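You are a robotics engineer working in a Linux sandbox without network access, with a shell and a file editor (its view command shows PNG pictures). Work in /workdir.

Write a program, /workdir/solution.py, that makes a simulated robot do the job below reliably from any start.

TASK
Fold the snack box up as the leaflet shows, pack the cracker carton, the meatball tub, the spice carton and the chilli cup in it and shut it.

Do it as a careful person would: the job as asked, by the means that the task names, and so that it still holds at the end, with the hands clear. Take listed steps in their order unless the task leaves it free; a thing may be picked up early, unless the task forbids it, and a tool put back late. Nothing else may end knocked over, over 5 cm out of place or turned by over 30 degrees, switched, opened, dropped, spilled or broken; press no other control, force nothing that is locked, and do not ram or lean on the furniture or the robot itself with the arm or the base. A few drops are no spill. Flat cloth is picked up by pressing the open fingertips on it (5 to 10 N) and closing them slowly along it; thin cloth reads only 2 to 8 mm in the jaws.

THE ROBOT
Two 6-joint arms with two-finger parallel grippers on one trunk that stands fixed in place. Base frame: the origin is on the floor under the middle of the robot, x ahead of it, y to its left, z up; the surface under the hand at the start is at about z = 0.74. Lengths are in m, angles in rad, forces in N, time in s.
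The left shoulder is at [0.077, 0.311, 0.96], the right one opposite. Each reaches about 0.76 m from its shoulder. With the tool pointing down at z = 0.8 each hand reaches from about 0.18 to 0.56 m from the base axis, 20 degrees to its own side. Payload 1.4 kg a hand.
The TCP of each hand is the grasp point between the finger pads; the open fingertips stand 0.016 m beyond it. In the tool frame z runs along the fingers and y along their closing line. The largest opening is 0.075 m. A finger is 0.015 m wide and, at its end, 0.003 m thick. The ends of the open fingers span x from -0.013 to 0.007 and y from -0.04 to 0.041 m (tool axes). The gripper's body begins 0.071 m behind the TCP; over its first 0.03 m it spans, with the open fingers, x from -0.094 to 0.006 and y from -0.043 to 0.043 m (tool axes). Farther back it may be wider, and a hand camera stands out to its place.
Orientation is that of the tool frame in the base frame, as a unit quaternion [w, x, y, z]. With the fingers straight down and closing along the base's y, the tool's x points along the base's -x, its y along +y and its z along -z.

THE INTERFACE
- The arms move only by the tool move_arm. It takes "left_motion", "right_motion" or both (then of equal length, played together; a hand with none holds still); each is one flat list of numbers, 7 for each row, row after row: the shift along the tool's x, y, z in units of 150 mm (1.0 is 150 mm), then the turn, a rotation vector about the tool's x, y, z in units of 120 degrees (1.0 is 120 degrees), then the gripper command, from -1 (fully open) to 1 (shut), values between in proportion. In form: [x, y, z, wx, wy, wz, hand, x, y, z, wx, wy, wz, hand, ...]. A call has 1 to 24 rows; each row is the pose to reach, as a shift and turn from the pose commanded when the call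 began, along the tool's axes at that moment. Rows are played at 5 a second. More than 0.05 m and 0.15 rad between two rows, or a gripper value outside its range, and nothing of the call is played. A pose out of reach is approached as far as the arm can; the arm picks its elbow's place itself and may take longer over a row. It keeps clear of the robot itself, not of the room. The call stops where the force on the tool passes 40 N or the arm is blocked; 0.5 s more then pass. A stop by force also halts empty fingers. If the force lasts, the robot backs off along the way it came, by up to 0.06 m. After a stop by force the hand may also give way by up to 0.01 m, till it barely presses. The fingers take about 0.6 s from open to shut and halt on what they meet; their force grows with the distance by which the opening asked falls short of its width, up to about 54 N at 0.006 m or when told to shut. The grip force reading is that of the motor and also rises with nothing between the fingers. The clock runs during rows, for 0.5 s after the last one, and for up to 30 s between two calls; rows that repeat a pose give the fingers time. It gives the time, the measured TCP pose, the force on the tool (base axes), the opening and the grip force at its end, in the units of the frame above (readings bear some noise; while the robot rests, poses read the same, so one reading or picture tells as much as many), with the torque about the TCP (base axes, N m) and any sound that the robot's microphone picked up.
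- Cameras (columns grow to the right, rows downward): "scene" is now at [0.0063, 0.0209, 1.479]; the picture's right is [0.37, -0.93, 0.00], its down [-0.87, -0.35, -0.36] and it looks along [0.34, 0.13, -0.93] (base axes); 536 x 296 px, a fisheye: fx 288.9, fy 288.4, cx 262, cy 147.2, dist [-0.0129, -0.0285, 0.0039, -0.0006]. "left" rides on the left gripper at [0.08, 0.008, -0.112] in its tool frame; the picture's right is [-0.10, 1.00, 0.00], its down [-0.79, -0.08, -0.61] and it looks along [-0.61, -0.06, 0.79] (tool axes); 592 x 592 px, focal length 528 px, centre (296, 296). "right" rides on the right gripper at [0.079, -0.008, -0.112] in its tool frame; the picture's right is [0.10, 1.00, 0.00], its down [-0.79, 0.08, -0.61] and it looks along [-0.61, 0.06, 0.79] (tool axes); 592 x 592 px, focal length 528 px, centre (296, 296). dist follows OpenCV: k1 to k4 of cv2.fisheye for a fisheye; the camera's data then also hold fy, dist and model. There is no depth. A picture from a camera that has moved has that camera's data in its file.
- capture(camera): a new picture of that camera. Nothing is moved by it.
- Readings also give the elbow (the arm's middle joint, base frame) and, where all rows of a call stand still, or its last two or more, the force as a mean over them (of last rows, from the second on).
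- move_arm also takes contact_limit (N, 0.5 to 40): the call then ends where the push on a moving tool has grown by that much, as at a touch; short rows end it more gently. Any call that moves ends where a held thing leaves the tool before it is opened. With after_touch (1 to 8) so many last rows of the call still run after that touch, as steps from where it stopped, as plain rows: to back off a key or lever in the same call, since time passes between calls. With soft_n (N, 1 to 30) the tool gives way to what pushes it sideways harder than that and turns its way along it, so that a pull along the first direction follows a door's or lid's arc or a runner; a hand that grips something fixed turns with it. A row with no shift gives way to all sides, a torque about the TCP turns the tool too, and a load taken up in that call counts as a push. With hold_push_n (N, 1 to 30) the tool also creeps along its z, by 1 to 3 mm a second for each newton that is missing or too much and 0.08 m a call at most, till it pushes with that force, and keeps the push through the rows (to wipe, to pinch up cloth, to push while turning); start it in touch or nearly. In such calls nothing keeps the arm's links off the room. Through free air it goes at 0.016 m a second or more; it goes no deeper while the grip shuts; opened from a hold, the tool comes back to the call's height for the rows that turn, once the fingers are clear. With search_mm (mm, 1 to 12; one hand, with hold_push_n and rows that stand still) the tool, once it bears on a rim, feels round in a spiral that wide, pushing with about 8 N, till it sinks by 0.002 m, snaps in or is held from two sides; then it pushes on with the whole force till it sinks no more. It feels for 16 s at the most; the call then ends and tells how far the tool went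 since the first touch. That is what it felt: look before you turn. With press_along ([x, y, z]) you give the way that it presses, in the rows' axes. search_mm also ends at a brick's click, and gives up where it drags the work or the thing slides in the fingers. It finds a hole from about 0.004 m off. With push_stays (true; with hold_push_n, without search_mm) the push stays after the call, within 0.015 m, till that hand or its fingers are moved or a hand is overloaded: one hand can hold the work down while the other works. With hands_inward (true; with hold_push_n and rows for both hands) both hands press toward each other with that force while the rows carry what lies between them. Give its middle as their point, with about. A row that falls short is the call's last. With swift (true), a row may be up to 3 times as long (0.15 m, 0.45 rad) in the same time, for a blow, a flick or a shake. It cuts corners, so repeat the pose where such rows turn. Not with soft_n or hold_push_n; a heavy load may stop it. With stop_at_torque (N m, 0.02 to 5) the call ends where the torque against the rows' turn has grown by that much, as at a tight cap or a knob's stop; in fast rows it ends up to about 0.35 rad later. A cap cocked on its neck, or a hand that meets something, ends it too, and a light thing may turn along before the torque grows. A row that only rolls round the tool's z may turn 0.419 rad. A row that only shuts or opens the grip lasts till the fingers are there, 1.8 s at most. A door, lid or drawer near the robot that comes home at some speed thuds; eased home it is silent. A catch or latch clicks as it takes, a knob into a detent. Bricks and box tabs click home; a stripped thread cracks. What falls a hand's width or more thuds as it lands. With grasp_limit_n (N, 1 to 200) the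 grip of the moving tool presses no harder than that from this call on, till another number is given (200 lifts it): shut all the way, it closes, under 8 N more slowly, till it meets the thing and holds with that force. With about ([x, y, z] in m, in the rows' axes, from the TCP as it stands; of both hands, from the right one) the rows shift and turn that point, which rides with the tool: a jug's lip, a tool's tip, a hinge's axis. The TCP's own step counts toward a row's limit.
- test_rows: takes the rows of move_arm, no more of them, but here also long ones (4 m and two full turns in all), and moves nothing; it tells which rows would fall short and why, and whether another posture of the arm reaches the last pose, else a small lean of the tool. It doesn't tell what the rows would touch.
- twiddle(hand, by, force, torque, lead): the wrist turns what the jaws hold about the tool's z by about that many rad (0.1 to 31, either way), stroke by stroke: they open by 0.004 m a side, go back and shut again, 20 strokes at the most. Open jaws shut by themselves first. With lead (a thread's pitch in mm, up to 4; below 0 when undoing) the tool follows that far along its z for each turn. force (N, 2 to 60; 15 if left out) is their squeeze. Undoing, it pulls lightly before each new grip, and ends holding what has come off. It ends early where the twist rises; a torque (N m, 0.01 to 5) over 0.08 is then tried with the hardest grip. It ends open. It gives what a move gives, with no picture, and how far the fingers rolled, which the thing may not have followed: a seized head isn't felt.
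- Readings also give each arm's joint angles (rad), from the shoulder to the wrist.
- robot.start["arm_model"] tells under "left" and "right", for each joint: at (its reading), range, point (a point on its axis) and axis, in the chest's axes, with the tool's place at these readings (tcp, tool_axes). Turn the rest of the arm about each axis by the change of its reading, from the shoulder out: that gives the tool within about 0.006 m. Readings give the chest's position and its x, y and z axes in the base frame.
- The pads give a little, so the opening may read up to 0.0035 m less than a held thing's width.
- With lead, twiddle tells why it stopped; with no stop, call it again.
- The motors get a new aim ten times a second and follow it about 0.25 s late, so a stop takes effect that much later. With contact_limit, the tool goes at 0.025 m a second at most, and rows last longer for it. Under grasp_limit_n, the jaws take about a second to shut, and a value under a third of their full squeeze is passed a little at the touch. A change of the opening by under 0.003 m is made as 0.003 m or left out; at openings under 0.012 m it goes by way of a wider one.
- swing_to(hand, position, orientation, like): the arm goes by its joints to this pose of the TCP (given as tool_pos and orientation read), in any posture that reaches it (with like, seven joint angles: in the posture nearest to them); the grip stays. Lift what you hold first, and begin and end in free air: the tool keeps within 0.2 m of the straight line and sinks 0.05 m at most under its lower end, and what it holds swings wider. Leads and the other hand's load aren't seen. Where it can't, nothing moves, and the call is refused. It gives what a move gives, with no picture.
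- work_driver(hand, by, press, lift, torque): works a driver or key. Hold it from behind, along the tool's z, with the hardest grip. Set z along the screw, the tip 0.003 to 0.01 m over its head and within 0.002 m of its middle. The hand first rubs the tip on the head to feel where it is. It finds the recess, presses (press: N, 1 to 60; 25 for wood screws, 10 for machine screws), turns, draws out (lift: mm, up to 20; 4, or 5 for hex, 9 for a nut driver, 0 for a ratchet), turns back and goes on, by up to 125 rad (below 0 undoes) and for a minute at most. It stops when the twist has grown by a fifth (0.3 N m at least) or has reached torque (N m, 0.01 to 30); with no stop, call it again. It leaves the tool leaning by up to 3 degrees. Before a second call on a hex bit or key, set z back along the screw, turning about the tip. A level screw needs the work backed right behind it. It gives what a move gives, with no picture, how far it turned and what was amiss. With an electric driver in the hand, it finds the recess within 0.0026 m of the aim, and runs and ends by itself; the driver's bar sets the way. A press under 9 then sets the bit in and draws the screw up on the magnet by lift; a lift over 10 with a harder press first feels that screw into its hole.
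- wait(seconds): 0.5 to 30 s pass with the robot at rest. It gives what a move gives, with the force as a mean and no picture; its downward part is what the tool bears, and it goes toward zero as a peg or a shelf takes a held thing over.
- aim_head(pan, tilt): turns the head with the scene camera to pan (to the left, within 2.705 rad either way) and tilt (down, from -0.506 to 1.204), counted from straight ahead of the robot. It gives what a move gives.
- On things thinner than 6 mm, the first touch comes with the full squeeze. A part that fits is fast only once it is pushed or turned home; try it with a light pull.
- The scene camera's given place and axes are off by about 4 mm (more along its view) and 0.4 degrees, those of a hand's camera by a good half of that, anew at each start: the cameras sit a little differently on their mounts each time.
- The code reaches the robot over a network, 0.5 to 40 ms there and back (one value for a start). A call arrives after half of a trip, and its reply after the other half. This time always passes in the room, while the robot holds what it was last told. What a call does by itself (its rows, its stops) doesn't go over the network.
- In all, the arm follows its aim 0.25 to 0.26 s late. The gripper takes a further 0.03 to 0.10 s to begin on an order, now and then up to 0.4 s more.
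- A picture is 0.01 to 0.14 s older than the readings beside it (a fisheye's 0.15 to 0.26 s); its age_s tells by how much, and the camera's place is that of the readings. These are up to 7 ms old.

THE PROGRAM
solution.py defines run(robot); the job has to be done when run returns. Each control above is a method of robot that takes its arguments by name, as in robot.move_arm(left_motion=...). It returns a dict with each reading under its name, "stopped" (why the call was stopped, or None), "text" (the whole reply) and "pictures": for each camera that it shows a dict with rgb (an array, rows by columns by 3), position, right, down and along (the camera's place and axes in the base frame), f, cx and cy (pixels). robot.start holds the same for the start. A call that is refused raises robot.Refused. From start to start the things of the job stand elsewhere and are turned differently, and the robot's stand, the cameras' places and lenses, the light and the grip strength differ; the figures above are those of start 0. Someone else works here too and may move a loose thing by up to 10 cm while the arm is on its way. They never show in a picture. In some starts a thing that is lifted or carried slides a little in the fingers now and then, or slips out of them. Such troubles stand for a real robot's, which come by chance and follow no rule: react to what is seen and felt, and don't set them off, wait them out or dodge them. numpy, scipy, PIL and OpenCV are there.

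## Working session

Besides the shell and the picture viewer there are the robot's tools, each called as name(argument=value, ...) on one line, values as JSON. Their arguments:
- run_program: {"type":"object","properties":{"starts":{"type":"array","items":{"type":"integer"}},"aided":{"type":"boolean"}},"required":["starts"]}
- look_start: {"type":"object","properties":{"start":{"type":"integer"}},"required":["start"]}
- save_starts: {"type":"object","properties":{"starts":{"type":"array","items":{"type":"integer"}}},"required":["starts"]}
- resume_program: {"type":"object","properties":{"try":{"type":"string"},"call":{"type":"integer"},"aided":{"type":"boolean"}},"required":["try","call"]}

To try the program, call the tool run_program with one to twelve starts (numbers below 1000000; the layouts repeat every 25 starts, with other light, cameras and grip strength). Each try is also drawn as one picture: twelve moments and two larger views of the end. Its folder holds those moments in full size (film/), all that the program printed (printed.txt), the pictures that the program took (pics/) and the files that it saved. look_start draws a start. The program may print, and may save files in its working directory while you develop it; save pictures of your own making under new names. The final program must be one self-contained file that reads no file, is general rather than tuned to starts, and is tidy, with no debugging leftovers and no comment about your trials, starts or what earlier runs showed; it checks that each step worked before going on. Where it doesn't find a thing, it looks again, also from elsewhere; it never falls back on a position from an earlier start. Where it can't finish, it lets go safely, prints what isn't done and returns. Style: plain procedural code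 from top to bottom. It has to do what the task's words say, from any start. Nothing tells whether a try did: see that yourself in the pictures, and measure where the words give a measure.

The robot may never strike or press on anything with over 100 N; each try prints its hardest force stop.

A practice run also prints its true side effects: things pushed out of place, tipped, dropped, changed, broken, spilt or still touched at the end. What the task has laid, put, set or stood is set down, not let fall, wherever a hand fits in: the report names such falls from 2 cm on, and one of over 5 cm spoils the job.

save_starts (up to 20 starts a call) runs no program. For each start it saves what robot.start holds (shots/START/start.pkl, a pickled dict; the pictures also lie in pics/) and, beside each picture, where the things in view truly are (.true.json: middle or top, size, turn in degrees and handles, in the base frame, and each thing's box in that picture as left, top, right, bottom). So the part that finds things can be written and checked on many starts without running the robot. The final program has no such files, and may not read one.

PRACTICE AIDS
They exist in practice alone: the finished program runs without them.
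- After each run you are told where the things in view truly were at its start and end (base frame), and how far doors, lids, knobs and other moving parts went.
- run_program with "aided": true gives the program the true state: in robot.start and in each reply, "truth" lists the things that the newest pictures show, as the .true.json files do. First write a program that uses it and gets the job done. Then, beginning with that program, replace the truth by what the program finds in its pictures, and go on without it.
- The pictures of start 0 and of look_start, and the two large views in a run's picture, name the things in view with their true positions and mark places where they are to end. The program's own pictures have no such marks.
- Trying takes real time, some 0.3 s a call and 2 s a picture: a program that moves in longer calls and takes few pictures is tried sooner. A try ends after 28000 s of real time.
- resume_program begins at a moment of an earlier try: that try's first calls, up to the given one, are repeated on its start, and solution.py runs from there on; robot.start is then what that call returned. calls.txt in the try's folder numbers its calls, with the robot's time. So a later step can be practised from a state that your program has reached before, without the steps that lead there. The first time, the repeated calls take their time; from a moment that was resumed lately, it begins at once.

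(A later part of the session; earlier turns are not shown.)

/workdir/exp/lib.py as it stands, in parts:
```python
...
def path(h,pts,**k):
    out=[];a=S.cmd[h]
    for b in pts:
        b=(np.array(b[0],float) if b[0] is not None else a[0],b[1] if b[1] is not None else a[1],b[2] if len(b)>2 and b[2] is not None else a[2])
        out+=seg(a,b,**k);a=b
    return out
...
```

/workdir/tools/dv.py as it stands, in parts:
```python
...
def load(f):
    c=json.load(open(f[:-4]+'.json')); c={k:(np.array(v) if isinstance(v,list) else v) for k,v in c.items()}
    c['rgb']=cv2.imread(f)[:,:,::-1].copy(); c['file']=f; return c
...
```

```bash
cd /workdir && awk '/find_goods|sight/{f=1} f' runs/127_start1009/log.txt | cut -c1-200; echo ------; awk '/find_goods|sight/{f=1} f' runs/127_start1015/log.txt | cut -c1-200; cat exp2/dev.py
```

```text
802 sight cra 0.67 z9 t0 err [-1.8 -1.9  0.7] 
805 sight cra 0.79 z9 t0 err [ 0.6 -1.9 -0.8] 
816 sight cra 0.90 z3 t0 err [ 0.1 -2.1  0.2] in box [-39.3 -38.6]
816 t=1825 packed cracker carton
818 sight mea 0.76 z9 t0 err [ 0.  -0.9  0. ] 
821 sight mea 0.61 z9 t0 err [-0.8 -0.9  0. ] 
833 sight mea 0.85 z3 t0 err [-1.  -2.7 -0. ] in box [ 37.3 -46.7]
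833 t=1860 packed meatball tub
835 sight spi 0.83 z9 t0 err [ 1.6 -0.1 -0.8] 
838 sight spi 0.74 z9 t0 err [-0.8 -0.1  0.7] 
Trying again: the jaws did not close on the spice carton
852 t=1903 Sf=89 Sn=89 Eff=90 Efn=90 FW=89 WT=84 IW=95 Ebf=93 Ebn=91 BW=29 L=39 Wf=91 Wn=90 LF=56 box 369 -158 y4 z0 t0 | off [ 2.6 -0.4 -0.4] {'IW': 3, 'L': 3, 'LF': -11} 29s
855 sight spi 0.64 z9 t0 err [-0.4 -1.3 -0.3] 
858 sight spi 0.78 z9 t0 err [-0.4 -1.3 -0.3] 
869 sight spi 0.87 z3 t0 err [-0.1 -2.1  0.7] in box [41.4 16.9]
869 t=1937 packed spice carton
871 sight chi 0.81 z9 t0 err [ 1.4 -0.3  0. ] 
874 sight chi 0.77 z9 t0 err [-0.2  0.5  0. ] 

  >> 877 pack_goods:156>pack:142>transfer:191 stopped in row 6 (left hand): the held thing left the tool; the commanded pose is now the measured one
Trying again: the left arm stopped: stopped in row 6 (left hand): the held thing left the tool; the commanded pose is now the measured one
891 t=1988 Sf=89 Sn=89 Eff=90 Efn=90 FW=89 WT=84 IW=95 Ebf=93 Ebn=91 BW=29 L=39 Wf=91 Wn=90 LF=56 box 369 -158 y4 z0 t0 | off [ 2.5 -0.4 -0.4] {'IW': 3, 'L': -3, 'LF': 9} 31s
894 sight chi 0.79 z9 t0 err [ 0.  -1.5  0. ] 
897 sight chi 0.76 z9 t0 err [-0.8  0.1  0. ] 

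  >> 900 pack_goods:156>pack:142>transfer:191 stopped in row 10 (left hand): the held thing left the tool; the commanded pose is now the measured one
Trying again: the left arm stopped: stopped in row 10 (left hand): the held thing left the tool; the commanded pose is now the measured one
912 t=2035 Sf=89 Sn=89 Eff=90 Efn=90 FW=89 WT=84 IW=95 Ebf=93 Ebn=91 BW=29 L=39 Wf=91 Wn=90 LF=56 box 369 -158 y4 z0 t0 | off [ 3.  -1.2 -0.4] {'IW': 3, 'LF': -13} 29s
915 sight chi 0.17 z-3 t81  
917 sight chi 0.16 z-3 t81  
921 sight chi 0.25 z-3 t81  
923 sight chi 0.25 z-3 t81  
925 sight chi 0.22 z-3 t81  
927 sight chi 0.22 z-3 t81  
929 sight chi 0.19 z-3 t81  
931 sight chi 0.23 z-3 t81  
933 sight chi 0.22 z-3 t81  
935 sight chi 0.22 z-3 t81  
937 sight chi 0.19 z-3 t81  
939 sight chi 0.21 z-3 t81  
941 sight chi 0.21 z-3 t81  
943 sight chi 0.24 z-3 t81  
945 sight chi 0.20 z-3 t81  
947 sight chi 0.23 z-3 t81  
Stopped because the chilli cup is nowhere to be seen - not done: packing the goods, shutting it
END 949 t=2090 real 2898s Sf=89 Sn=89 Eff=90 Efn=90 FW=89 WT=84 IW=95 Ebf=93 Ebn=91 BW=29 L=39 Wf=91 Wn=90 LF=56 box 369 -158 y4 z0 t0
------
776 sight cra 0.74 z9 t0 err [-1.2 -1.9  0.2] 
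779 sight cra 0.81 z9 t0 err [ 1.2 -1.1 -1.3] 
791 sight cra 0.88 z3 t0 err [-1.  -3.   0.2] in box [-37.7 -38.8]
791 t=1757 packed cracker carton
793 sight mea 0.84 z9 t0 err [ 0.2 -1.9  0. ] 
796 sight mea 0.75 z9 t0 err [4.2 1.3 0. ] 
808 sight mea 0.73 z3 t0 err [ 1.7 -0.3 -0. ] in box [ 40.2 -38.1]
808 t=1790 packed meatball tub
810 sight spi 0.83 z9 t0 err [-0.2 -0.9 -1.3] 
813 sight spi 0.78 z9 t0 err [ 2.2 -0.9  0.2] 
825 sight spi 0.86 z3 t0 err [-0.9 -2.7 -0.8] in box [38.5 22.7]
825 t=1821 packed spice carton
827 sight chi 0.86 z9 t0 err [-0.2 -1.3  0. ] 
830 sight chi 0.77 z9 t0 err [ 1.4 -2.9  0. ] 
841 sight chi 0.82 z3 t0 err [ 2.4 -0.8 -0. ] in box [-33.1  26.3]
841 t=1850 packed chilli cup
843 sight cra 0.51 z3 t0  
845 sight cra 0.23 z3 t0  
850 sight cra 0.26 z3 t0  
852 sight cra 0.33 z3 t0  
854 sight cra 0.38 z3 t0  
856 sight cra 0.26 z3 t0  
858 sight cra 0.14 z3 t0  
860 sight cra 0.15 z3 t0  
862 sight cra 0.13 z3 t0  
865 sight cra 0.16 z3 t0  
867 sight cra 0.10 z3 t0  
869 sight cra 0.09 z3 t0  
871 sight cra 0.07 z3 t0  
873 sight cra 0.06 z3 t0  
875 sight cra 0.21 z3 t0  
877 sight cra 0.26 z3 t0  
879 sight cra 0.17 z3 t0  
881 sight cra 0.24 z3 t0  
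Stopped because the cracker carton is nowhere to be seen - not done: packing the goods, shutting it
END 883 t=1938 real 2736s Sf=89 Sn=90 Eff=90 Efn=90 FW=89 WT=86 IW=93 Ebf=92 Ebn=91 BW=33 L=36 Wf=95 Wn=90 LF=56 box 377 -176 y4 z0 t0
"""dev harness: loads src/*.py into one namespace, logs calls with the truth, saves state after every look"""
import sys,glob,pickle,copy,traceback,time,os
for _f in sorted(glob.glob('/workdir/src/*.py')): exec(compile(open(_f).read(),_f,'exec'),globals())
np.set_printoptions(precision=1,suppress=True,linewidth=200)
D={}
NM={'Sf':'far side','Sn':'near side','Eff':'far front ear','Efn':'near front ear','FW':'front wall','WT':'wall top','IW':'inner wall','Ebf':'far back ear','Ebn':'near back ear','BW':'back wall','L':'lid','Wf':'far wing','Wn':'near wing','LF':'flap'}
AB={v:k for k,v in NM.items()}
SH={'right side':'Sn','left side':'Sf','right front ear':'Efn','left front ear':'Eff','right back ear':'Ebn','left back ear':'Ebf','front wall':'FW','wall top':'WT','inner wall':'IW','back wall':'BW','lid':'L','lid flap':'LF','right lid wing':'Wn','left lid wing':'Wf'}
def true_angles(T=None): T=T or D['truth']; return {NM[v]:T['snack box '+k]['now'] for k,v in SH.items() if 'snack box '+k in T}
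def true_box(T=None): b=(T or D['truth'])['snack box']; return vec(b['centre'][0]*1000,b['centre'][1]*1000,wrap(b['yaw']-180))
def where():
    return '>'.join(f'{f.name}:{f.lineno}' for f in traceback.extract_stack() if '/src/' in f.filename and f.name not in('move','play','run','attempt','fold','fold_up','call','get_ready'))
def state(T=None):
    T=T or D['truth']
    if 'snack box' not in T: return ''
    A=true_angles(T); return ' '.join(f'{k}={A[v]:.0f}' for k,v in NM.items() if abs(A.get(v,0))>0.6)+' box %.0f %.0f y%.0f'%tuple(true_box(T))+' z%.0f t%s'%(T['snack box']['centre'][2]*1000-741,T['snack box']['tilt'])
_call=call
def call(name,**a):
    r=_call(name,**a); D['n']+=1
    for t in r.get('truth',[]): D['truth'][t['name']]=t
    e={k:v for k,v in r.items() if k not in('pictures','arm_model','truth','text')}; e.update(n=D['n'],name=name,truth=dict(D['truth']),where=where(),sent0=dict(S.get('sent',{})),args=a)
    if name=='move_arm':
        try: e['hands']={h:(to_box(read_tip(h)),to_box(read_tip(h,1)),to_box(read_tip(h,-1)),read_width(h),r[h+'_grasp_force']) for h in HANDS}; e['moved']=[h for h in HANDS if h+'_motion' in a]
        except KeyError: pass
    if name=='capture': D['last']=r['pictures'][a['camera']]
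    D['log'].append(e)
    if name in('move_arm','swing_to','wait'):
        for l in r['text'].split('\n'):
            if l and not l.startswith(('left_','right_','chest','head','time_s','left joints','right joints','truth','stops so far')): print('\n  >>',D['n'],e['where'],l[:110])
    return r
_play=play
def play(ways,*a,**k):
    _play(ways,*a,**k)
    if D['log']: D['log'][-1]['push']={h:(read_push(h,S['aim'][h]['finger'])@rot(Z,S['box'][2]),to_box(S['aim'][h]['tip']),S['aim'][h]['finger']) for h in HANDS}
def plain(): return copy.deepcopy({k:v for k,v in S.items() if k not in('robot','reply')})
def mark(tag=''):
    D['marks'][D['n']]=(plain(),{k:v for k,v in S['reply'].items() if k not in('pictures','text','truth')},dict(D['truth']),D['fold'])
def pack_view(v): return dict(camera=v['camera'],picture=dict(v['lens'],rgb=cv2.imencode('.png',v['lens']['rgb'])[1]),clear=np.packbits(v['clear']))
_fit=fit_box
def fit_box(views,doubtful):
    s=plain(); ok=_fit(views,doubtful)
    if not os.environ.get('DRY'): pickle.dump((s,[pack_view(v) for v in views],doubtful,dict(D['truth'])),open('fit%03d.pkl'%D['n'],'wb'))
    if not ok: print('  fit not borne out',len(views),support(views),[(AB[n],support(views,rims_of(family(n)))) for n in doubtful])
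    return ok
_look=look
def look(doubtful=(),before=None):
    t=time.time()
    try: _look(doubtful,before)
    except Trouble as e:
        if not D['truth'] or not D['cheat']: raise
        print('  LOOK FAILED',e)
    if D['truth']:
        A=true_angles(); err={AB[n]:round(S['angles'][n]-A[n]) for n in A if abs(S['angles'][n]-A[n])>3}
        off=S['box']-true_box()-(S.get('gauge',0))
        print(D['n'],'t=%.0f'%S['reply']['time_s'],state(),'| off',off,err or '','%.0fs'%(time.time()-t))
        if D['cheat'] and S['calibrated']:
            S['angles'].update({n:A[n] for n in A if abs(S['angles'][n]-A[n])>6})
            if (abs(off)>[8,8,3]).any(): print('  CHEAT pose'); S['box']=true_box()+S.get('gauge',0)
    else: print(D['n'],'t=%.0f'%S['reply']['time_s'],' '.join(f"{k}={S['angles'][v]:.0f}" for k,v in NM.items() if abs(S['angles'][v])>2),'box',S['box'])
    mark()
_cal=calibrate
def calibrate(h,c):
    t=time.time(); v=_cal(h,c); e=S['errors'][h]
    if D['truth']: S['gauge']=S['box']-true_box()
    print(D['n'],'cal',h,len(v),support(v),'joints',np.degrees(e[:6]),'base',e[12:15],'lag',np.degrees(S['lag'][h]).round(2),'nudge %.2f'%np.std([x['nudge'][:3] for x in v]),'%.0fs'%(time.time()-t))
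_survey=survey
def survey():
    _survey(); L=S['things']['leaflet']; print(D['n'],'survey edge',S['edge'],'board low %.0f'%S['board'][:,1].min(),'leaflet',L[0,:2],L[-41,:2],'box',S['box'],state()); mark()
_attempt=attempt
def attempt(panels,step,*a):
    key=(step.__name__,str(a)); D['tries'][key]=D['tries'].get(key,0)+1
    if step.__name__ not in('shift_box',) and D['tries'][key]>D['most']: raise Trouble('dev: too many tries of %s'%(key,))
    print('#',D['n'],step.__name__,*[np.round(x) if isinstance(x,np.ndarray) else x for x in a],end=' '); return _attempt(panels,step,*a)
_fold=fold
def fold(panel,*a):
    D['fold']+=1
    if D['stop'] and D['stop']==a[2].__name__: raise Trouble('dev stop')
    if S['angles']['inner wall']<90 or 'front' not in panel: _fold(panel,*a)
def good_truth(name): t=D['truth'].get(name); return vec(1000*t['centre'][0],1000*t['centre'][1],t['yaw']),round(t['foot_top_z'][0]*1000-740),t['tilt']
_sight=sight
def sight(view,name,near,reach,*a):
    p=_sight(view,name,near,reach,*a); s=match_good(view,name,p,3,floor_at(p),[p[2]])[1] if p is not None else match_good(view,name,near,reach,floor_at(near),range(0,360,10))[1]
    o=''
    if name in D['truth']:
        t,z,tilt=good_truth(name); o='z%d t%s '%(z,tilt)
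        if p is not None: e=p-t-S.get('gauge',0); e[2]=wrap(e[2])*(not is_round(name)); o+='err %s'%e
    print(D['n'],'sight',name[:3],'%.2f'%s,o,'' if p is None or floor_at(p)!=CARD else 'in box %s'%to_box(vec(*p[:2],0))[:2]); return p
_pack=pack
def pack(name):
    _pack(name); mark(); print(D['n'],'t=%.0f'%S['reply']['time_s'],'packed',name)
def go(robot,at=None,cheat=True,stop=None,body=None,most=2):
    if not os.environ.get('DRY'): sys.stdout=open('log.txt','w',buffering=1)
    D.update(n=0,log=[],truth={},marks={},fold=0,first=0,cheat=cheat,stop=stop,tries={},most=most); t=time.time(); g=globals()
    for x in robot.start.get('truth',[]): D['truth'][x['name']]=x
    if at:
        D['marks']={k:v for k,v in pickle.load(open(glob.glob(f'/workdir/runs/{at[0]}*')[0]+'/marks.pkl','rb')).items() if k<=at[1]}
        s,r,D['truth'],D['first']=copy.deepcopy(D['marks'][at[1]]); D['n']=at[1]
        g['begin']=lambda robot:(S.update(goods={}),S.update(s),S.update(robot=robot,reply=robot.start if 'left_tool_pos' in robot.start else r))
        if D['first']: g['get_ready']=lambda:None
    try:
        if body: begin(robot); body()
        else: run(robot)
    except Exception as e: print('FAIL',e,'' if isinstance(e,Trouble) else traceback.format_exc()[-900:])
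    finally:
        print('END',D['n'],'t=%.0f'%S['reply']['time_s'],'real %.0fs'%(time.time()-t),state())
        pickle.dump(D['marks'],open('marks.pkl','wb')); pickle.dump(D['log'],open('log.pkl','wb'))
_bip=box_in_place
def box_in_place():
    log=[]; g=globals(); sup=g['support']
    def spy(*a): r=sup(*a); log.append(r); return r
    g['support']=spy
    try: ok=_bip()
    finally: g['support']=sup
    off=(S['box']-true_box()-S.get('gauge',0)) if D['truth'] else 0
    D['log'][-1]['bip']=(ok,log,off)
    if not ok: print('  bip',log,off,end=' ')
    return ok
_lcg=lid_covers_goods
def lid_covers_goods():
    view=snap('scene'); v=sample(np.float32(card_mask(view)), project(view, from_box(np.moveaxis(np.mgrid[-75:76:5, -65:66:5, 53:54], 0, -1)[:, :, 0]))).mean()
    print(D['n'],'cover %.3f'%v); return _lcg()
```

```bash
cd /workdir && ls runs/127_start1015/pics | tail -30 | tr '\n' ' '; cat tools/sc.py; python3 tools/sc.py 127_start1015 840 858 4 0.6; sed -n 1,40p src/e_look.py
```

```text
888_left.json 888_left.png 890_left.json 890_left.png 892_left.json 892_left.png 894_left.json 894_left.png 896_left.json 896_left.png 898_left.json 898_left.png 901_left.json 901_left.png 903_left.json 903_left.png 905_left.json 905_left.png 907_left.json 907_left.png 909_left.json 909_left.png 911_left.json 911_left.png 913_left.json 913_left.png 915_left.json 915_left.png 917_left.json 917_left.png """contact sheet of scene pictures: sc.py RUN_startS first last [cols] [scale]"""
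import cv2,sys,glob,numpy as np,os
fs=sorted(glob.glob(f'/workdir/runs/{sys.argv[1]}/pics/*_scene.png'),key=lambda f:int(os.path.basename(f).split('_')[0]))
fs=[f for f in fs if int(sys.argv[2])<=int(os.path.basename(f).split('_')[0])<=int(sys.argv[3])]
c=int(sys.argv[4]) if len(sys.argv)>4 else 4; k=float(sys.argv[5]) if len(sys.argv)>5 else 1
ims=[]
for f in fs:
    im=cv2.resize(cv2.imread(f)[20:260,180:480],None,fx=k,fy=k); cv2.putText(im,os.path.basename(f).split('_')[0],(4,16),0,.55,(0,255,255),2); ims.append(im)
ims+=[ims[0]*0]*(-len(ims)%c)
cv2.imwrite('/workdir/tmp/a.png',np.vstack([np.hstack(ims[i:i+c]) for i in range(0,len(ims),c)]))


# ------------------------------------------------------------------ looking

# An arm's errors: 6 joint offsets, 6 joints' flex, its base's shift and turn, its camera's shift and turn.
USUAL_ERRORS = vec(*[0] * 7, 0.0005, 0.002, 0.009, 0.009, 0, *[0] * 12)
ERROR_SPREAD = vec(*[0.02] * 3, *[0.05] * 3, 1e-6, 0.002, 0.003, 0.012, 0.015, 0.01,
                   *[12] * 3, *[0.012] * 3, *[2.5] * 3, *[0.004] * 3)
PARKED = {"left": aim([250, 500, 980], lean(225, 15, -90), OPEN), "right": aim([200, -600, 980], lean(115, 15, -90), OPEN)}


def park():
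    for hand in HANDS:
        if np.linalg.norm(S["aim"][hand]["tip"] - PARKED[hand]["tip"]) > 5:
            swing(hand, PARKED[hand])


def outlooks(hand, targets, count, far, steep=0.64):
    """Aims in free air from which the hand's camera sees one of the targets steeply from above."""
    chance, room, goals = np.random.default_rng(S["looks"]), room_around(hand, OPEN), []
    offset, turn = S["mount"][hand]
    S["looks"] += 1
    for _ in range(4000):
        axes = lean(*chance.uniform([0, 0, 0], [360, 50, 360]))
        sight = axes @ turn @ unit(vec(0, -0.2, 1))
        goal = aim(chance.choice(targets) - chance.uniform(*far) * sight + axes @ (FINGER_END * Z - offset), axes, OPEN)
        if sight[2] < -steep and spare(hand, goal) > 0.2 and room(joints_for(hand, goal)) > 35:
            goals.append(goal)
            if len(goals) == count:
                break
    return goals


def telling_views(hand, goals, knobs, count, haste):
    """Those of the aims whose pictures together tell most about the knobs, in a short round."""
    news, q, known, chosen = [], joints_for(hand, S["aim"][hand]), np.eye(len(knobs)), []
    for goal in goals:
        view = {"camera": hand, "lens": S["lens"][hand], "q": joints_for(hand, goal), "nudge": np.zeros(6)}
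        view["clear"] = clear_of_robot(view, (int(2 * view["lens"]["cy"]), int(2 * view["lens"]["cx"])))
        slopes = slopes_of(misfit_of(view, *card_edges(view)[:4]), knobs + own_knobs(view, LEEWAY))[1] / 3
```

View /workdir/tmp/a.png

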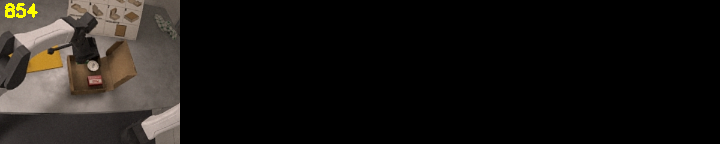

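```bash
cd /workdir && ls runs/127_start1015/pics | grep png | tail -32 | tr '\n' ' '; cat > tools/sheet.py <<'E'
"""sheet.py RUN_startS first last cols size: contact sheet of all pictures"""
import cv2,sys,glob,numpy as np,os
n=lambda f:int(os.path.basename(f).split('_')[0])
fs=[f for f in sorted(glob.glob(f'/workdir/runs/{sys.argv[1]}/pics/*.png'),key=n) if int(sys.argv[2])<=n(f)<=int(sys.argv[3])]
c,k=int(sys.argv[4]),int(sys.argv[5]); ims=[]
for f in fs:
    im=cv2.imread(f)
    if 'scene' in f: im=im[:296,180:476]
    im=cv2.resize(im,(k,k),interpolation=cv2.INTER_AREA); cv2.putText(im,str(n(f)),(4,16),0,.55,(0,255,255),2); ims.append(im)
ims+=[ims[0]*0]*(-len(ims)%c)
cv2.imwrite('/workdir/tmp/a.png',np.vstack([np.hstack(ims[i:i+c]) for i in range(0,len(ims),c)]))
E
python3 tools/sheet.py 127_start1015 874 894 4 330
```

```text
827_left.png 829_left.png 832_left.png 837_scene.png 844_left.png 846_left.png 849_left.png 854_scene.png 861_left.png 863_left.png 866_left.png 870_scene.png 877_left.png 879_left.png 881_left.png 883_scene.png 886_left.png 888_left.png 890_left.png 892_left.png 894_left.png 896_left.png 898_left.png 901_left.png 903_left.png 905_left.png 907_left.png 909_left.png 911_left.png 913_left.png 915_left.png 917_left.png 
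```

View /workdir/tmp/a.png

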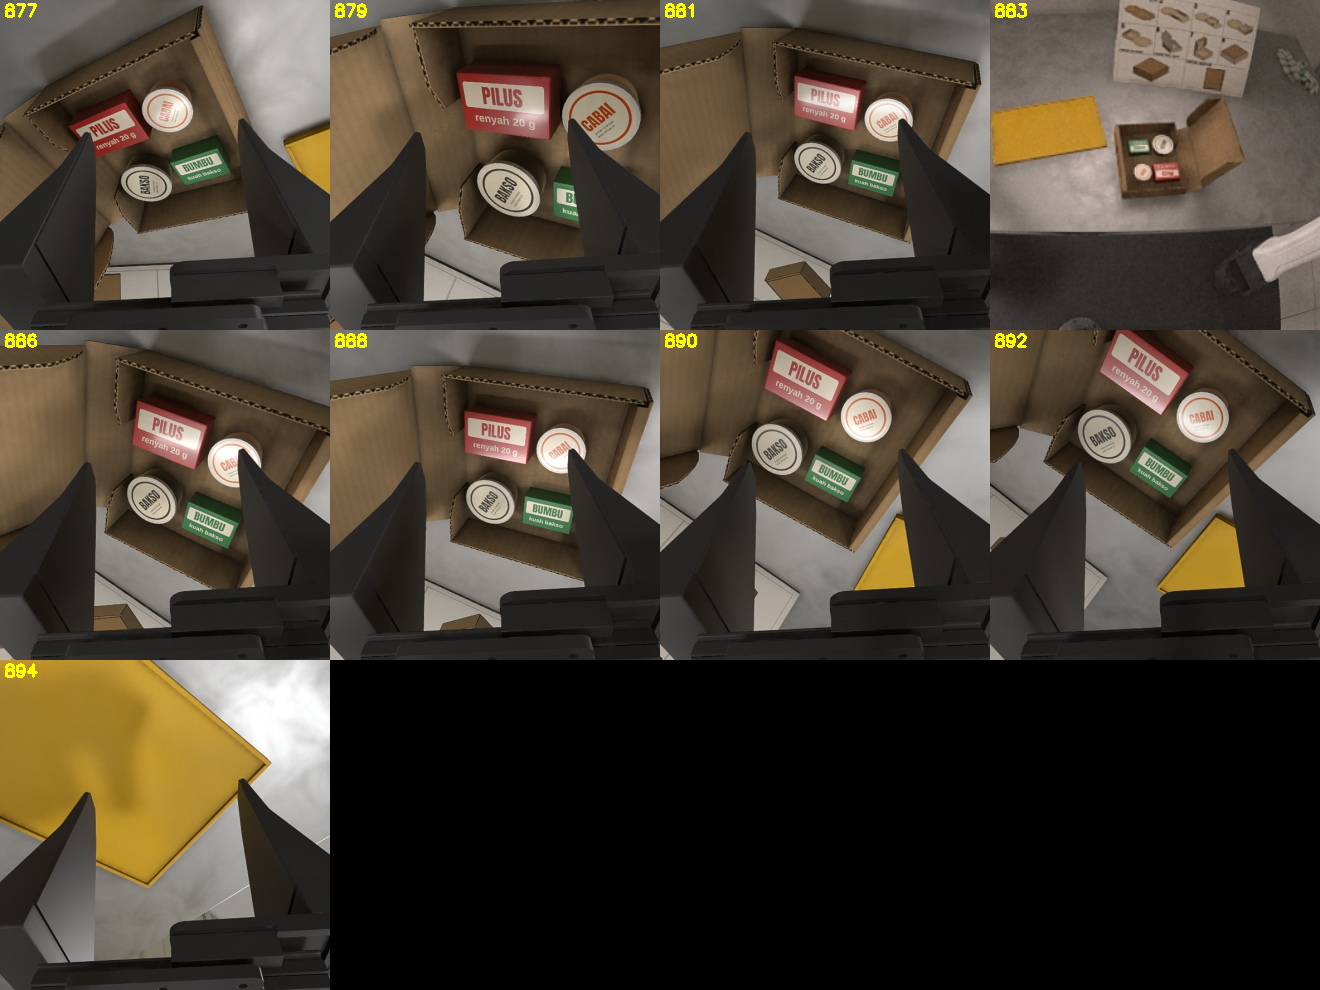

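```bash
cd /workdir && python3 - <<'E'
import pickle,numpy as np
np.set_printoptions(precision=1,suppress=True,linewidth=200)
L=pickle.load(open('runs/127_start1009/log.pkl','rb'))
for e in L:
    if e['n'] in list(range(836,844))+list(range(857,868))+list(range(873,882))+list(range(896,904)) and 'left_tool_pos' in e:
        nm='spice carton' if e['n']<870 else 'chilli cup'; t=e['truth'][nm]
        print(e['n'],e['name'][:5],e['where'].split('>')[-1][:16],'t%.1f'%e['time_s'],1000*np.array(e['left_tool_pos']),'w%.1f g%.1f'%(1000*e['left_gripper_width'],e['left_grasp_force']),1000*np.array(t['centre']),t['yaw'],t['tilt'],len(e['args'].get('left_motion',[]))//7)
E
grep -l "left the tool" runs/1[01]*/log.txt runs/09*/log.txt 2>/dev/null| wc -l; grep "transfer.*left the tool\|set_down.*left the tool" runs/*/log.txt | cut -c1-120 | tail -20;  grep "left the tool" runs/*/printed.txt | cut -c1-120 | tail
```

```text
836 move_ set_jaws:316 t1866.1 [497.  214.  873.8] w53.6 g0.0 [498. 218. 760.] 178.0 0 3
837 move_ swing:111 t1870.1 [477.  220.3 831.3] w53.6 g0.0 [498. 218. 760.] 178.0 0 17
839 move_ transfer:185 t1872.9 [496.8 217.8 773.8] w53.6 g0.0 [444. 200. 760.] 179.0 0 8
840 move_ transfer:187 t1875.5 [493.4 220.6 773.2] w16.6 g0.0 [444. 200. 760.] 179.0 0 10
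841 move_ let_go:81 t1876.6 [495.  219.7 774.6] w36.7 g0.0 [444. 200. 760.] 179.0 0 3
842 move_ let_go:82 t1878.0 [482.6 220.7 820.4] w36.7 g0.1 [444. 200. 760.] 179.0 0 4
843 move_ let_go:82 t1879.3 [482.6 220.5 820.3] w36.7 g0.1 [444. 200. 760.] 179.0 0 0
857 move_ swing:111 t1916.4 [422.6 200.  832.9] w53.6 g0.1 [444. 200. 760.] 179.0 0 11
859 move_ transfer:185 t1919.2 [440.4 199.  771.7] w53.6 g0.0 [444. 200. 760.] 179.0 0 8
860 move_ transfer:187 t1921.8 [436.2 200.1 772.8] w35.3 g11.3 [444. 199. 760.] 179.0 0 10
861 move_ transfer:191 t1927.0 [ 408.4 -129.3  835.8] w35.3 g11.3 [ 409. -134.  820.] 95.0 1 23
863 move_ set_down:168 t1928.6 [ 411.6 -132.6  781.9] w35.3 g11.4 [ 412. -137.  766.] 94.0 1 5
864 move_ set_down:169 t1930.1 [ 412.2 -131.1  769.7] w35.3 g11.7 [ 412. -136.  754.] 94.0 0 5
865 move_ set_down:171 t1931.3 [ 411.9 -130.9  769.9] w44.3 g0.1 [ 412. -137.  754.] 94.0 0 3
866 move_ set_down:172 t1933.0 [ 410.7 -127.8  834.6] w44.3 g0.0 [ 412. -137.  754.] 94.0 0 6
867 move_ set_jaws:316 t1934.3 [ 412.6 -131.2  835.3] w74.9 g0.0 [ 412. -137.  754.] 94.0 0 3
873 move_ swing:111 t1947.3 [412.5 287.8 835.7] w63.4 g0.1 [425. 285. 761.] 178.0 0 19
875 move_ transfer:185 t1949.6 [423.1 285.7 774.3] w63.4 g0.1 [425. 285. 761.] 178.0 0 8
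876 move_ transfer:187 t1952.6 [419.9 287.6 772.5] w43.2 g11.8 [425. 286. 761.] 179.0 0 10
877 move_ transfer:191 t1954.3 [421.4 269.1 819.8] w29.2 g0.0 [424. 271. 761.] -175.0 0 24
878 swing adopt:219 t1955.1 [421.4 269.2 819.7] w16.9 g0.1 [424. 271. 761.] -175.0 0 0
879 swing adopt:219 t1955.8 [421.5 269.8 819.7] w6.1 g0.1 [424. 271. 761.] -175.0 0 0
880 move_ let_go:82 t1957.1 [412.3 271.4 866.4] w6.1 g0.1 [424. 271. 761.] -175.0 0 4
881 move_ let_go:82 t1958.5 [412.4 271.4 866.4] w6.1 g0.1 [424. 271. 761.] -175.0 0 0
896 move_ swing:111 t1999.9 [409.6 273.3 835.8] w63.4 g0.0 [424. 271. 761.] -175.0 0 8
898 move_ transfer:185 t2002.1 [419.6 271.8 772.8] w63.4 g0.0 [424. 271. 761.] -175.0 0 8
899 move_ transfer:187 t2004.7 [415.3 274.8 770.4] w42.8 g10.5 [424. 273. 761.] -176.0 0 10
900 move_ transfer:191 t2007.9 [394.3 173.4 820.1] w19.8 g0.1 [417. 222. 770.] 135.0 81 24
901 swing adopt:219 t2008.6 [394.6 174.2 820.3] w10.8 g0.1 [417. 222. 770.] 135.0 81 0
902 swing adopt:219 t2009.3 [394.4 173.8 820.2] w0.0 g14.8 [417. 222. 770.] 135.0 81 0
903 move_ let_go:82 t2010.7 [385.9 178.4 867.1] w0.0 g14.7 [417. 222. 770.] 135.0 81 4
15
runs/109_start35/log.txt:  >> 766 pack_goods:150>pack:136>transfer:186 stopped in row 7 (left hand): the held thing left
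runs/111_start29/log.txt:  >> 864 pack_goods:156>pack:142>transfer:190 stopped in row 7 (left hand): the held thing left
runs/127_start1009/log.txt:  >> 877 pack_goods:156>pack:142>transfer:191 stopped in row 6 (left hand): the held thing le
runs/127_start1009/log.txt:  >> 900 pack_goods:156>pack:142>transfer:191 stopped in row 10 (left hand): the held thing l
runs/118_start62/printed.txt:grip 42 117.8 0.0423 0.0 ['heard: crack', 'stopped in row 1 (left hand): the held thing lef
```

```bash
cd /workdir && ls runs/127_start1009/pics | grep png | tail -42 | tr '\n' ' '; python3 tools/sheet.py 127_start1009 905 956 5 300
```

```text
844_scene.png 851_left.png 853_left.png 856_left.png 861_scene.png 868_left.png 870_left.png 873_left.png 881_scene.png 884_right.png 886_right.png 890_left.png 893_left.png 897_scene.png 904_left.png 906_left.png 909_left.png 919_scene.png 922_right.png 924_right.png 929_left.png 932_left.png 942_scene.png 944_right.png 946_right.png 950_left.png 952_left.png 954_scene.png 956_left.png 958_left.png 960_left.png 962_left.png 964_left.png 966_left.png 968_left.png 970_left.png 972_left.png 974_left.png 976_left.png 978_left.png 980_left.png 982_left.png 
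```

View /workdir/tmp/a.png

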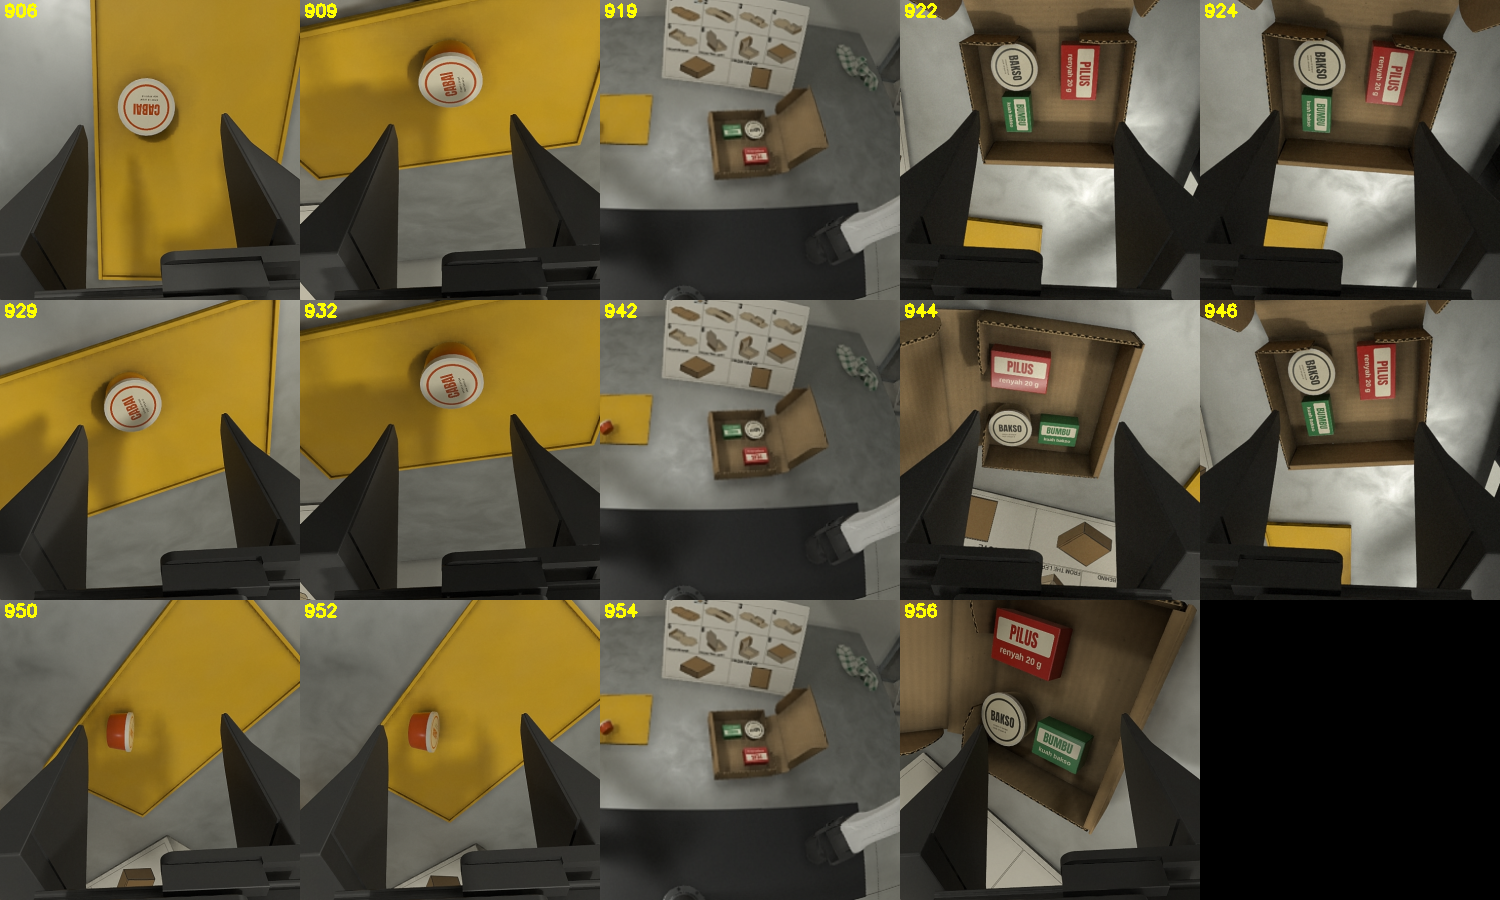

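```bash
cd /workdir && cat > tools/carry.py <<'E'
import pickle,numpy as np,glob,sys,os
os.environ['DRY']='1'; sys.path[:0]=['/workdir/exp2']
from scipy.spatial.transform import Rotation as R
np.set_printoptions(precision=1,suppress=True,linewidth=200)
G=['cracker carton','meatball tub','spice carton','chilli cup']
for d in sorted(sum([glob.glob('runs/%s_*'%r) for r in sys.argv[1:]],[])):
    if not os.path.exists(d+'/log.pkl'): continue
    L=[e for e in pickle.load(open(d+'/log.pkl','rb')) if 'left_tool_pos' in e]; out=''
    for i,e in enumerate(L):
        if 'grasp_limit_n' in e['args'] and 'transfer' in e['where']:
            p=np.array(e['left_tool_pos']); nm=min(G,key=lambda n:np.linalg.norm(np.array(e['truth'][n]['centre'])-p) if n in e['truth'] else 9)
            def rel(e):
                w,*x=e['left_orientation']; A=R.from_quat([*x,w]).as_matrix(); return 1000*(np.array(e['truth'][nm]['centre'])-e['left_tool_pos'])@A,np.degrees(np.arccos(-A[2,2]))
            j=i+1
            while j+1<len(L) and L[j+1]['where']==L[i+1]['where']: j+=1
            a,b=rel(e),rel(L[j])
            out+=' |%s l%.0f %.0f,%.0f d%.0f,%.0f t%d w%.1f%s'%(nm[:2],a[1],a[0][0],a[0][2],*(b[0]-a[0])[[0,2]],L[j]['truth'][nm]['tilt'],1000*e['left_gripper_width'],' SLIP' if L[i+1]['stopped'] or L[j]['stopped'] else '')
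    print(d[5:].replace('start',''),sum('left the tool' in str(e['stopped']) for e in L),out)
E
python3 tools/carry.py 109 110 111 127
```

```text
109_12 0 
109_13 0  |cr l29 4,14 d10,1 t0 w42.6 |me l35 3,17 d9,-0 t0 w55.2 |sp l27 7,15 d9,0 t1 w35.3 |ch l17 1,14 d8,3 t0 w43.0
109_14 0  |cr l27 -1,12 d2,5 t1 w42.6 |me l35 -1,11 d4,6 t1 w54.7 |sp l28 1,12 d1,4 t1 w35.3 |ch l14 -3,9 d1,7 t0 w43.3
109_31 0  |cr l24 2,10 d4,5 t0 w42.7 |me l33 0,12 d4,3 t0 w55.3 |sp l24 2,14 d4,3 t0 w35.5 |ch l15 2,11 d2,4 t0 w42.8
109_35 1  |cr l39 -1,6 d-10,15 t4 w64.0 |me l37 5,8 d-2,56 t0 w54.6 SLIP |me l37 5,7 d-17,8 t0 w54.9 |sp l35 -2,6 d-10,11 t1 w50.8 |ch l11 -3,8 d-13,5 t0 w43.0
109_36 0  |cr l34 3,17 d9,-0 t1 w64.2 |me l34 1,15 d10,2 t0 w55.1 |sp l25 3,17 d8,1 t0 w52.0 |ch l16 1,14 d7,4 t1 w43.4
110_12 0  |cr l40 3,15 d-5,9 t1 w41.9 |me l40 9,10 d-6,14 t1 w54.8 |sp l43 5,17 d-3,6 t0 w34.9 |ch l38 -0,12 d-5,4 t0 w43.2
110_16 0  |cr l24 2,14 d6,5 t0 w42.5 |me l34 -2,16 d8,3 t1 w55.0 |sp l25 -1,15 d8,3 t0 w51.5 |ch l16 -1,14 d5,4 t0 w42.9
110_17 0  |cr l32 3,12 d5,7 t0 w42.7 |me l38 1,10 d5,8 t1 w55.7 |sp l27 2,15 d2,4 t0 w51.0 |ch l15 -2,9 d2,7 t1 w43.1
110_19 0 
110_20 0  |cr l23 1,12 d4,2 t0 w42.6 |me l33 -1,9 d3,3 t1 w55.2 |sp l23 -0,12 d4,2 t0 w35.4 |ch l15 -2,11 d3,3 t0 w43.0
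110_21 0  |cr l28 -2,12 d9,-1 t0 w42.5 |me l37 1,11 d6,4 t1 w54.7 |sp l25 -2,12 d7,-1 t1 w35.3 |ch l16 -2,9 d6,3 t0 w42.8
110_22 0  |cr l25 -4,0 d-10,14 t0 w42.5 |me l39 -4,-3 d-7,15 t2 w55.4 |sp l35 -0,-1 d-8,14 t1 w35.4 |ch l17 3,2 d-18,10 t0 w42.8
110_24 0  |cr l27 2,10 d7,4 t0 w42.2 |me l36 2,13 d6,3 t0 w55.4 |sp l25 1,13 d9,4 t2 w51.2 |ch l15 -0,11 d7,8 t2 w42.9
110_37 0  |cr l40 5,12 d-5,9 t0 w43.0 |me l39 0,13 d-3,7 t1 w54.7 |sp l40 1,16 d-5,7 t0 w35.6 |ch l13 2,11 d-10,10 t1 w42.9
110_43 0  |cr l26 7,12 d13,3 t1 w42.7 |me l49 11,20 d2,2 t0 w54.9 |sp l25 -2,15 d19,-4 t0 w50.9 |ch l28 6,16 d10,-2 t0 w43.0
111_19 0  |cr l28 10,16 d8,3 t0 w42.2 |me l36 6,17 d9,-1 t0 w54.7 |sp l26 76,-19 d1,-0 t0 w33.9 |sp l27 4,20 d15,-3 t1 w51.2 |ch l18 3,13 d8,3 t0 w42.9
111_25 0  |cr l25 -1,13 d9,2 t1 w42.1 |me l33 3,13 d5,1 t1 w55.4 |sp l24 3,14 d5,2 t0 w51.5 |ch l15 1,14 d4,3 t0 w43.3
111_26 0  |cr l26 7,13 d10,6 t0 w42.2 |me l36 7,16 d12,1 t1 w54.7 |sp l23 -0,19 d16,-1 t1 w51.3 |ch l17 2,14 d11,4 t0 w42.9
111_29 1  |cr l30 7,16 d10,-0 t0 w42.4 |me l39 7,19 d12,-3 t1 w55.2 |sp l26 6,18 d10,1 t1 w35.2 |ch l18 3,15 d34,38 t0 w43.2 SLIP |ch l18 4,16 d10,2 t1 w43.2
111_30 0  |cr l36 5,8 d-3,4 t0 w42.5 |me l36 3,9 d1,3 t1 w55.0 |sp l37 -1,9 d-1,2 t0 w35.4 |ch l13 6,12 d-2,3 t2 w42.6
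111_33 0  |cr l26 4,11 d12,-0 t0 w42.2 |me l37 10,17 d3,-2 t1 w55.4 |sp l27 6,15 d9,-3 t0 w51.2 |ch l18 1,9 d7,-1 t0 w42.6
111_40 0  |cr l30 -5,14 d9,-1 t1 w42.4 |me l36 -1,12 d6,4 t0 w55.4 |sp l30 -3,12 d8,0 t0 w35.4 |ch l15 -2,9 d6,3 t0 w42.9
111_44 0  |cr l25 6,14 d8,4 t0 w42.3 |me l35 2,16 d7,-0 t0 w54.9 |sp l26 -2,18 d13,-3 t0 w51.0 |ch l18 5,16 d7,2 t1 w42.8
127_1000 0  |cr l33 -2,13 d10,-0 t0 w42.6 |me l37 4,10 d2,3 t1 w55.4 |sp l24 -5,11 d9,-0 t1 w35.1 |ch l15 1,11 d5,2 t0 w43.3
127_1003 0  |cr l34 7,18 d18,-5 t0 w63.9 |me l33 4,14 d14,-1 t0 w55.0 |sp l25 10,18 d15,-2 t1 w50.8 |ch l19 8,16 d12,1 t1 w42.8
127_1009 4  |cr l27 -3,14 d5,3 t1 w42.5 |me l32 -5,14 d7,3 t1 w54.7 |sp l24 49,-8 d2,0 t0 w16.6 |sp l23 -2,15 d4,2 t1 w35.3 |ch l14 -2,12 d15,45 t0 w43.2 SLIP |ch l14 -6,11 d17,38 t81 w42.8 SLIP
127_1011 0  |cr l38 9,18 d12,4 t2 w63.6 |me l34 5,14 d8,5 t1 w54.9 |sp l25 5,15 d7,1 t1 w50.9 |ch l17 3,15 d6,4 t1 w42.9
127_1015 0  |cr l30 -2,13 d13,5 t2 w42.4 |me l36 0,11 d4,5 t1 w55.4 |sp l30 -1,12 d8,-1 t1 w35.4 |ch l15 -0,10 d4,3 t1 w42.9
127_1018 0  |cr l27 14,10 d12,2 t1 w42.3 |me l51 25,26 d3,0 t2 w54.7 |me l50 16,22 d4,-0 t1 w55.2 |sp l31 3,18 d21,-8 t0 w51.0 |ch l28 7,12 d4,1 t0 w42.5
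127_1020 0  |cr l26 1,10 d4,4 t0 w42.3 |me l36 -0,10 d2,3 t1 w54.7 |sp l29 -1,12 d-0,2 t0 w50.9 |ch l16 2,11 d2,3 t0 w43.0
127_1023 0  |cr l34 -2,9 d1,7 t1 w42.3 |me l34 -4,9 d2,4 t0 w55.1 |sp l30 -1,10 d-1,4 t0 w51.3 |ch l13 -3,10 d-2,5 t1 w43.3
127_51 0  |cr l29 10,12 d11,8 t1 w41.8 |me l36 9,19 d12,1 t0 w54.6 |sp l26 1,20 d16,-1 t1 w51.2 |ch l18 6,16 d12,7 t1 w42.8
127_52 0  |cr l42 -2,9 d-2,11 t1 w42.2 |me l39 1,10 d-4,6 t1 w54.8 |sp l39 -1,11 d-3,4 t1 w51.1 |ch l14 3,7 d-4,7 t2 w42.9
127_53 0  |cr l37 6,18 d17,-5 t0 w64.2 |me l37 7,17 d13,-2 t1 w54.9 |sp l28 8,16 d15,-3 t1 w51.3 |ch l19 5,14 d13,1 t1 w42.8
127_60 0  |cr l39 2,6 d-13,12 t1 w63.5 |me l37 7,5 d-12,6 t1 w54.8 |sp l42 3,6 d-8,11 t0 w50.8 |ch l12 0,6 d-13,4 t1 w42.7
```

```bash
cd /workdir && cat > tools/carry.py <<'E'
import pickle,numpy as np,glob,sys,os
G=['cracker carton','meatball tub','spice carton','chilli cup']
for d in sorted(sum([glob.glob('runs/%s_*'%r) for r in sys.argv[1:]],[])):
    if not os.path.exists(d+'/log.pkl'): continue
    L=[e for e in pickle.load(open(d+'/log.pkl','rb')) if 'left_tool_pos' in e]; out=''
    for i,e in enumerate(L):
        if 'grasp_limit_n' in e['args'] and 'transfer' in e['where']:
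            p=np.array(e['left_tool_pos']); nm=min(G,key=lambda n:np.linalg.norm(np.array(e['truth'][n]['centre'])-p) if n in e['truth'] else 9)
            rel=lambda e:e['hands']['left'][0][2]+740-1000*e['truth'][nm]['foot_top_z'][0]
            j=i+1
            while j+1<len(L) and L[j+1]['where']==L[i+1]['where']: j+=1
            out+=' |%s %.0f>%.0f%s'%(nm[:2],rel(e),rel(L[j]),' SLIP' if L[i+1]['stopped'] or L[j]['stopped'] else '')
    if out: print(d[5:].replace('start',''),[e['where'].split(':')[0][:9] for e in L if 'left the tool' in str(e['stopped'])],out)
E
python3 tools/carry.py 10? 110 111 127
```

```text
100_4 []  |me 11>10 |sp 8>8 |ch 8>8
102_0 []  |cr 8>8 |me 11>11 |sp 10>10 |ch 10>9
102_15 []  |cr 9>9 |me 12>10 |sp 11>10 |ch 8>8
102_23 []  |cr 13>13 |me 11>13 |sp 8>9 |ch 7>7
102_5 []  |cr 11>9 |me 11>10 |sp 14>13 |ch 8>7
102_8 []  |cr 10>10 |me 10>10 |sp 9>11 |ch 6>7
104_1 ['roll_fron', 'roll_fron']  |cr 7>9 |me 10>11 |sp 8>8 |ch 10>10
106_15 []  |cr 10>10 |me 12>12 |sp 8>8 |ch 10>10
106_18 ['raise_sid']  |cr 10>10 |me 20>20 |sp 6>5 |ch 11>10
106_5 []  |cr 14>14 |me 14>13 |sp 14>13 |ch 11>10
106_8 []  |cr 7>8 |me 9>11 |sp 8>8 |ch 12>12
106_9 []  |cr 9>11
108_28 ['bring_to']  |cr 8>9 |me 8>8 |sp 8>8 |ch 9>9
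108_31 []  |cr 8>8 |me 9>9 |sp 8>8 |ch 8>8
108_34 []  |cr 10>11 |me 10>11 |sp 11>11 |ch 9>10
108_48 []  |cr 17>15 |me 12>11 |sp 13>12 |ch 6>5
109_13 []  |cr 10>9 |me 11>11 |sp 11>11 |ch 10>9
109_14 []  |cr 10>10 |me 12>13 |sp 9>10 |ch 6>8
109_31 []  |cr 9>8 |me 10>10 |sp 12>11 |ch 9>8
109_35 ['pack_good']  |cr 13>17 |me 13>58 SLIP |me 13>12 |sp 13>11 |ch 8>7
109_36 []  |cr 9>10 |me 10>10 |sp 10>10 |ch 8>8
110_12 []  |cr 16>16 |me 22>21 |sp 19>19 |ch 11>10
110_16 []  |cr 9>11 |me 11>11 |sp 8>8 |ch 8>9
110_17 []  |cr 14>14 |me 14>14 |sp 13>12 |ch 8>7
110_20 []  |cr 9>9 |me 9>8 |sp 8>7 |ch 9>7
110_21 []  |cr 8>8 |me 13>11 |sp 8>7 |ch 8>6
110_22 []  |cr 10>10 |me 16>18 |sp 13>14 |ch 9>9
110_24 []  |cr 10>9 |me 11>13 |sp 9>13 |ch 8>13
110_37 []  |cr 15>14 |me 15>14 |sp 14>13 |ch 11>10
110_43 []  |cr 10>10 |me 11>12 |sp 6>6 |ch 9>9
111_19 []  |cr 12>12 |me 10>10 |sp 10>10 |sp 11>11 |ch 7>8
111_25 []  |cr 8>9 |me 10>11 |sp 10>10 |ch 10>9
111_26 []  |cr 8>9 |me 9>10 |sp 9>10 |ch 8>8
111_29 ['pack_good']  |cr 9>8 |me 12>12 |sp 10>11 |ch 9>55 SLIP |ch 10>9
111_30 []  |cr 14>14 |me 13>13 |sp 11>11 |ch 13>14
111_33 []  |cr 9>10 |me 13>13 |sp 9>10 |ch 4>5
111_40 []  |cr 7>8 |me 10>11 |sp 6>7 |ch 6>6
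111_44 []  |cr 9>9 |me 7>7 |sp 7>7 |ch 10>11
127_1000 []  |cr 11>10 |me 12>11 |sp 7>6 |ch 10>8
127_1003 []  |cr 9>10 |me 7>8 |sp 12>12 |ch 11>10
127_1009 ['roll_fron', 'roll_fron', 'pack_good', 'pack_good']  |cr 8>10 |me 9>11 |sp 9>11 |sp 9>9 |ch 8>55 SLIP |ch 6>68 SLIP
127_1011 []  |cr 13>21 |me 11>14 |sp 9>10 |ch 9>11
127_1015 []  |cr 8>15 |me 11>11 |sp 8>7 |ch 8>8
127_1018 []  |cr 10>10 |me 24>25 |me 14>16 |sp 8>8 |ch 5>5
127_1020 []  |cr 9>8 |me 11>9 |sp 8>6 |ch 11>9
127_1023 []  |cr 12>13 |me 10>11 |sp 8>9 |ch 7>9
127_51 []  |cr 8>11 |me 12>12 |sp 9>8 |ch 10>12
127_52 []  |cr 15>15 |me 12>14 |sp 10>11 |ch 8>9
127_53 []  |cr 9>9 |me 12>11 |sp 9>9 |ch 9>8
127_60 []  |cr 15>15 |me 12>13 |sp 17>17 |ch 7>7
```

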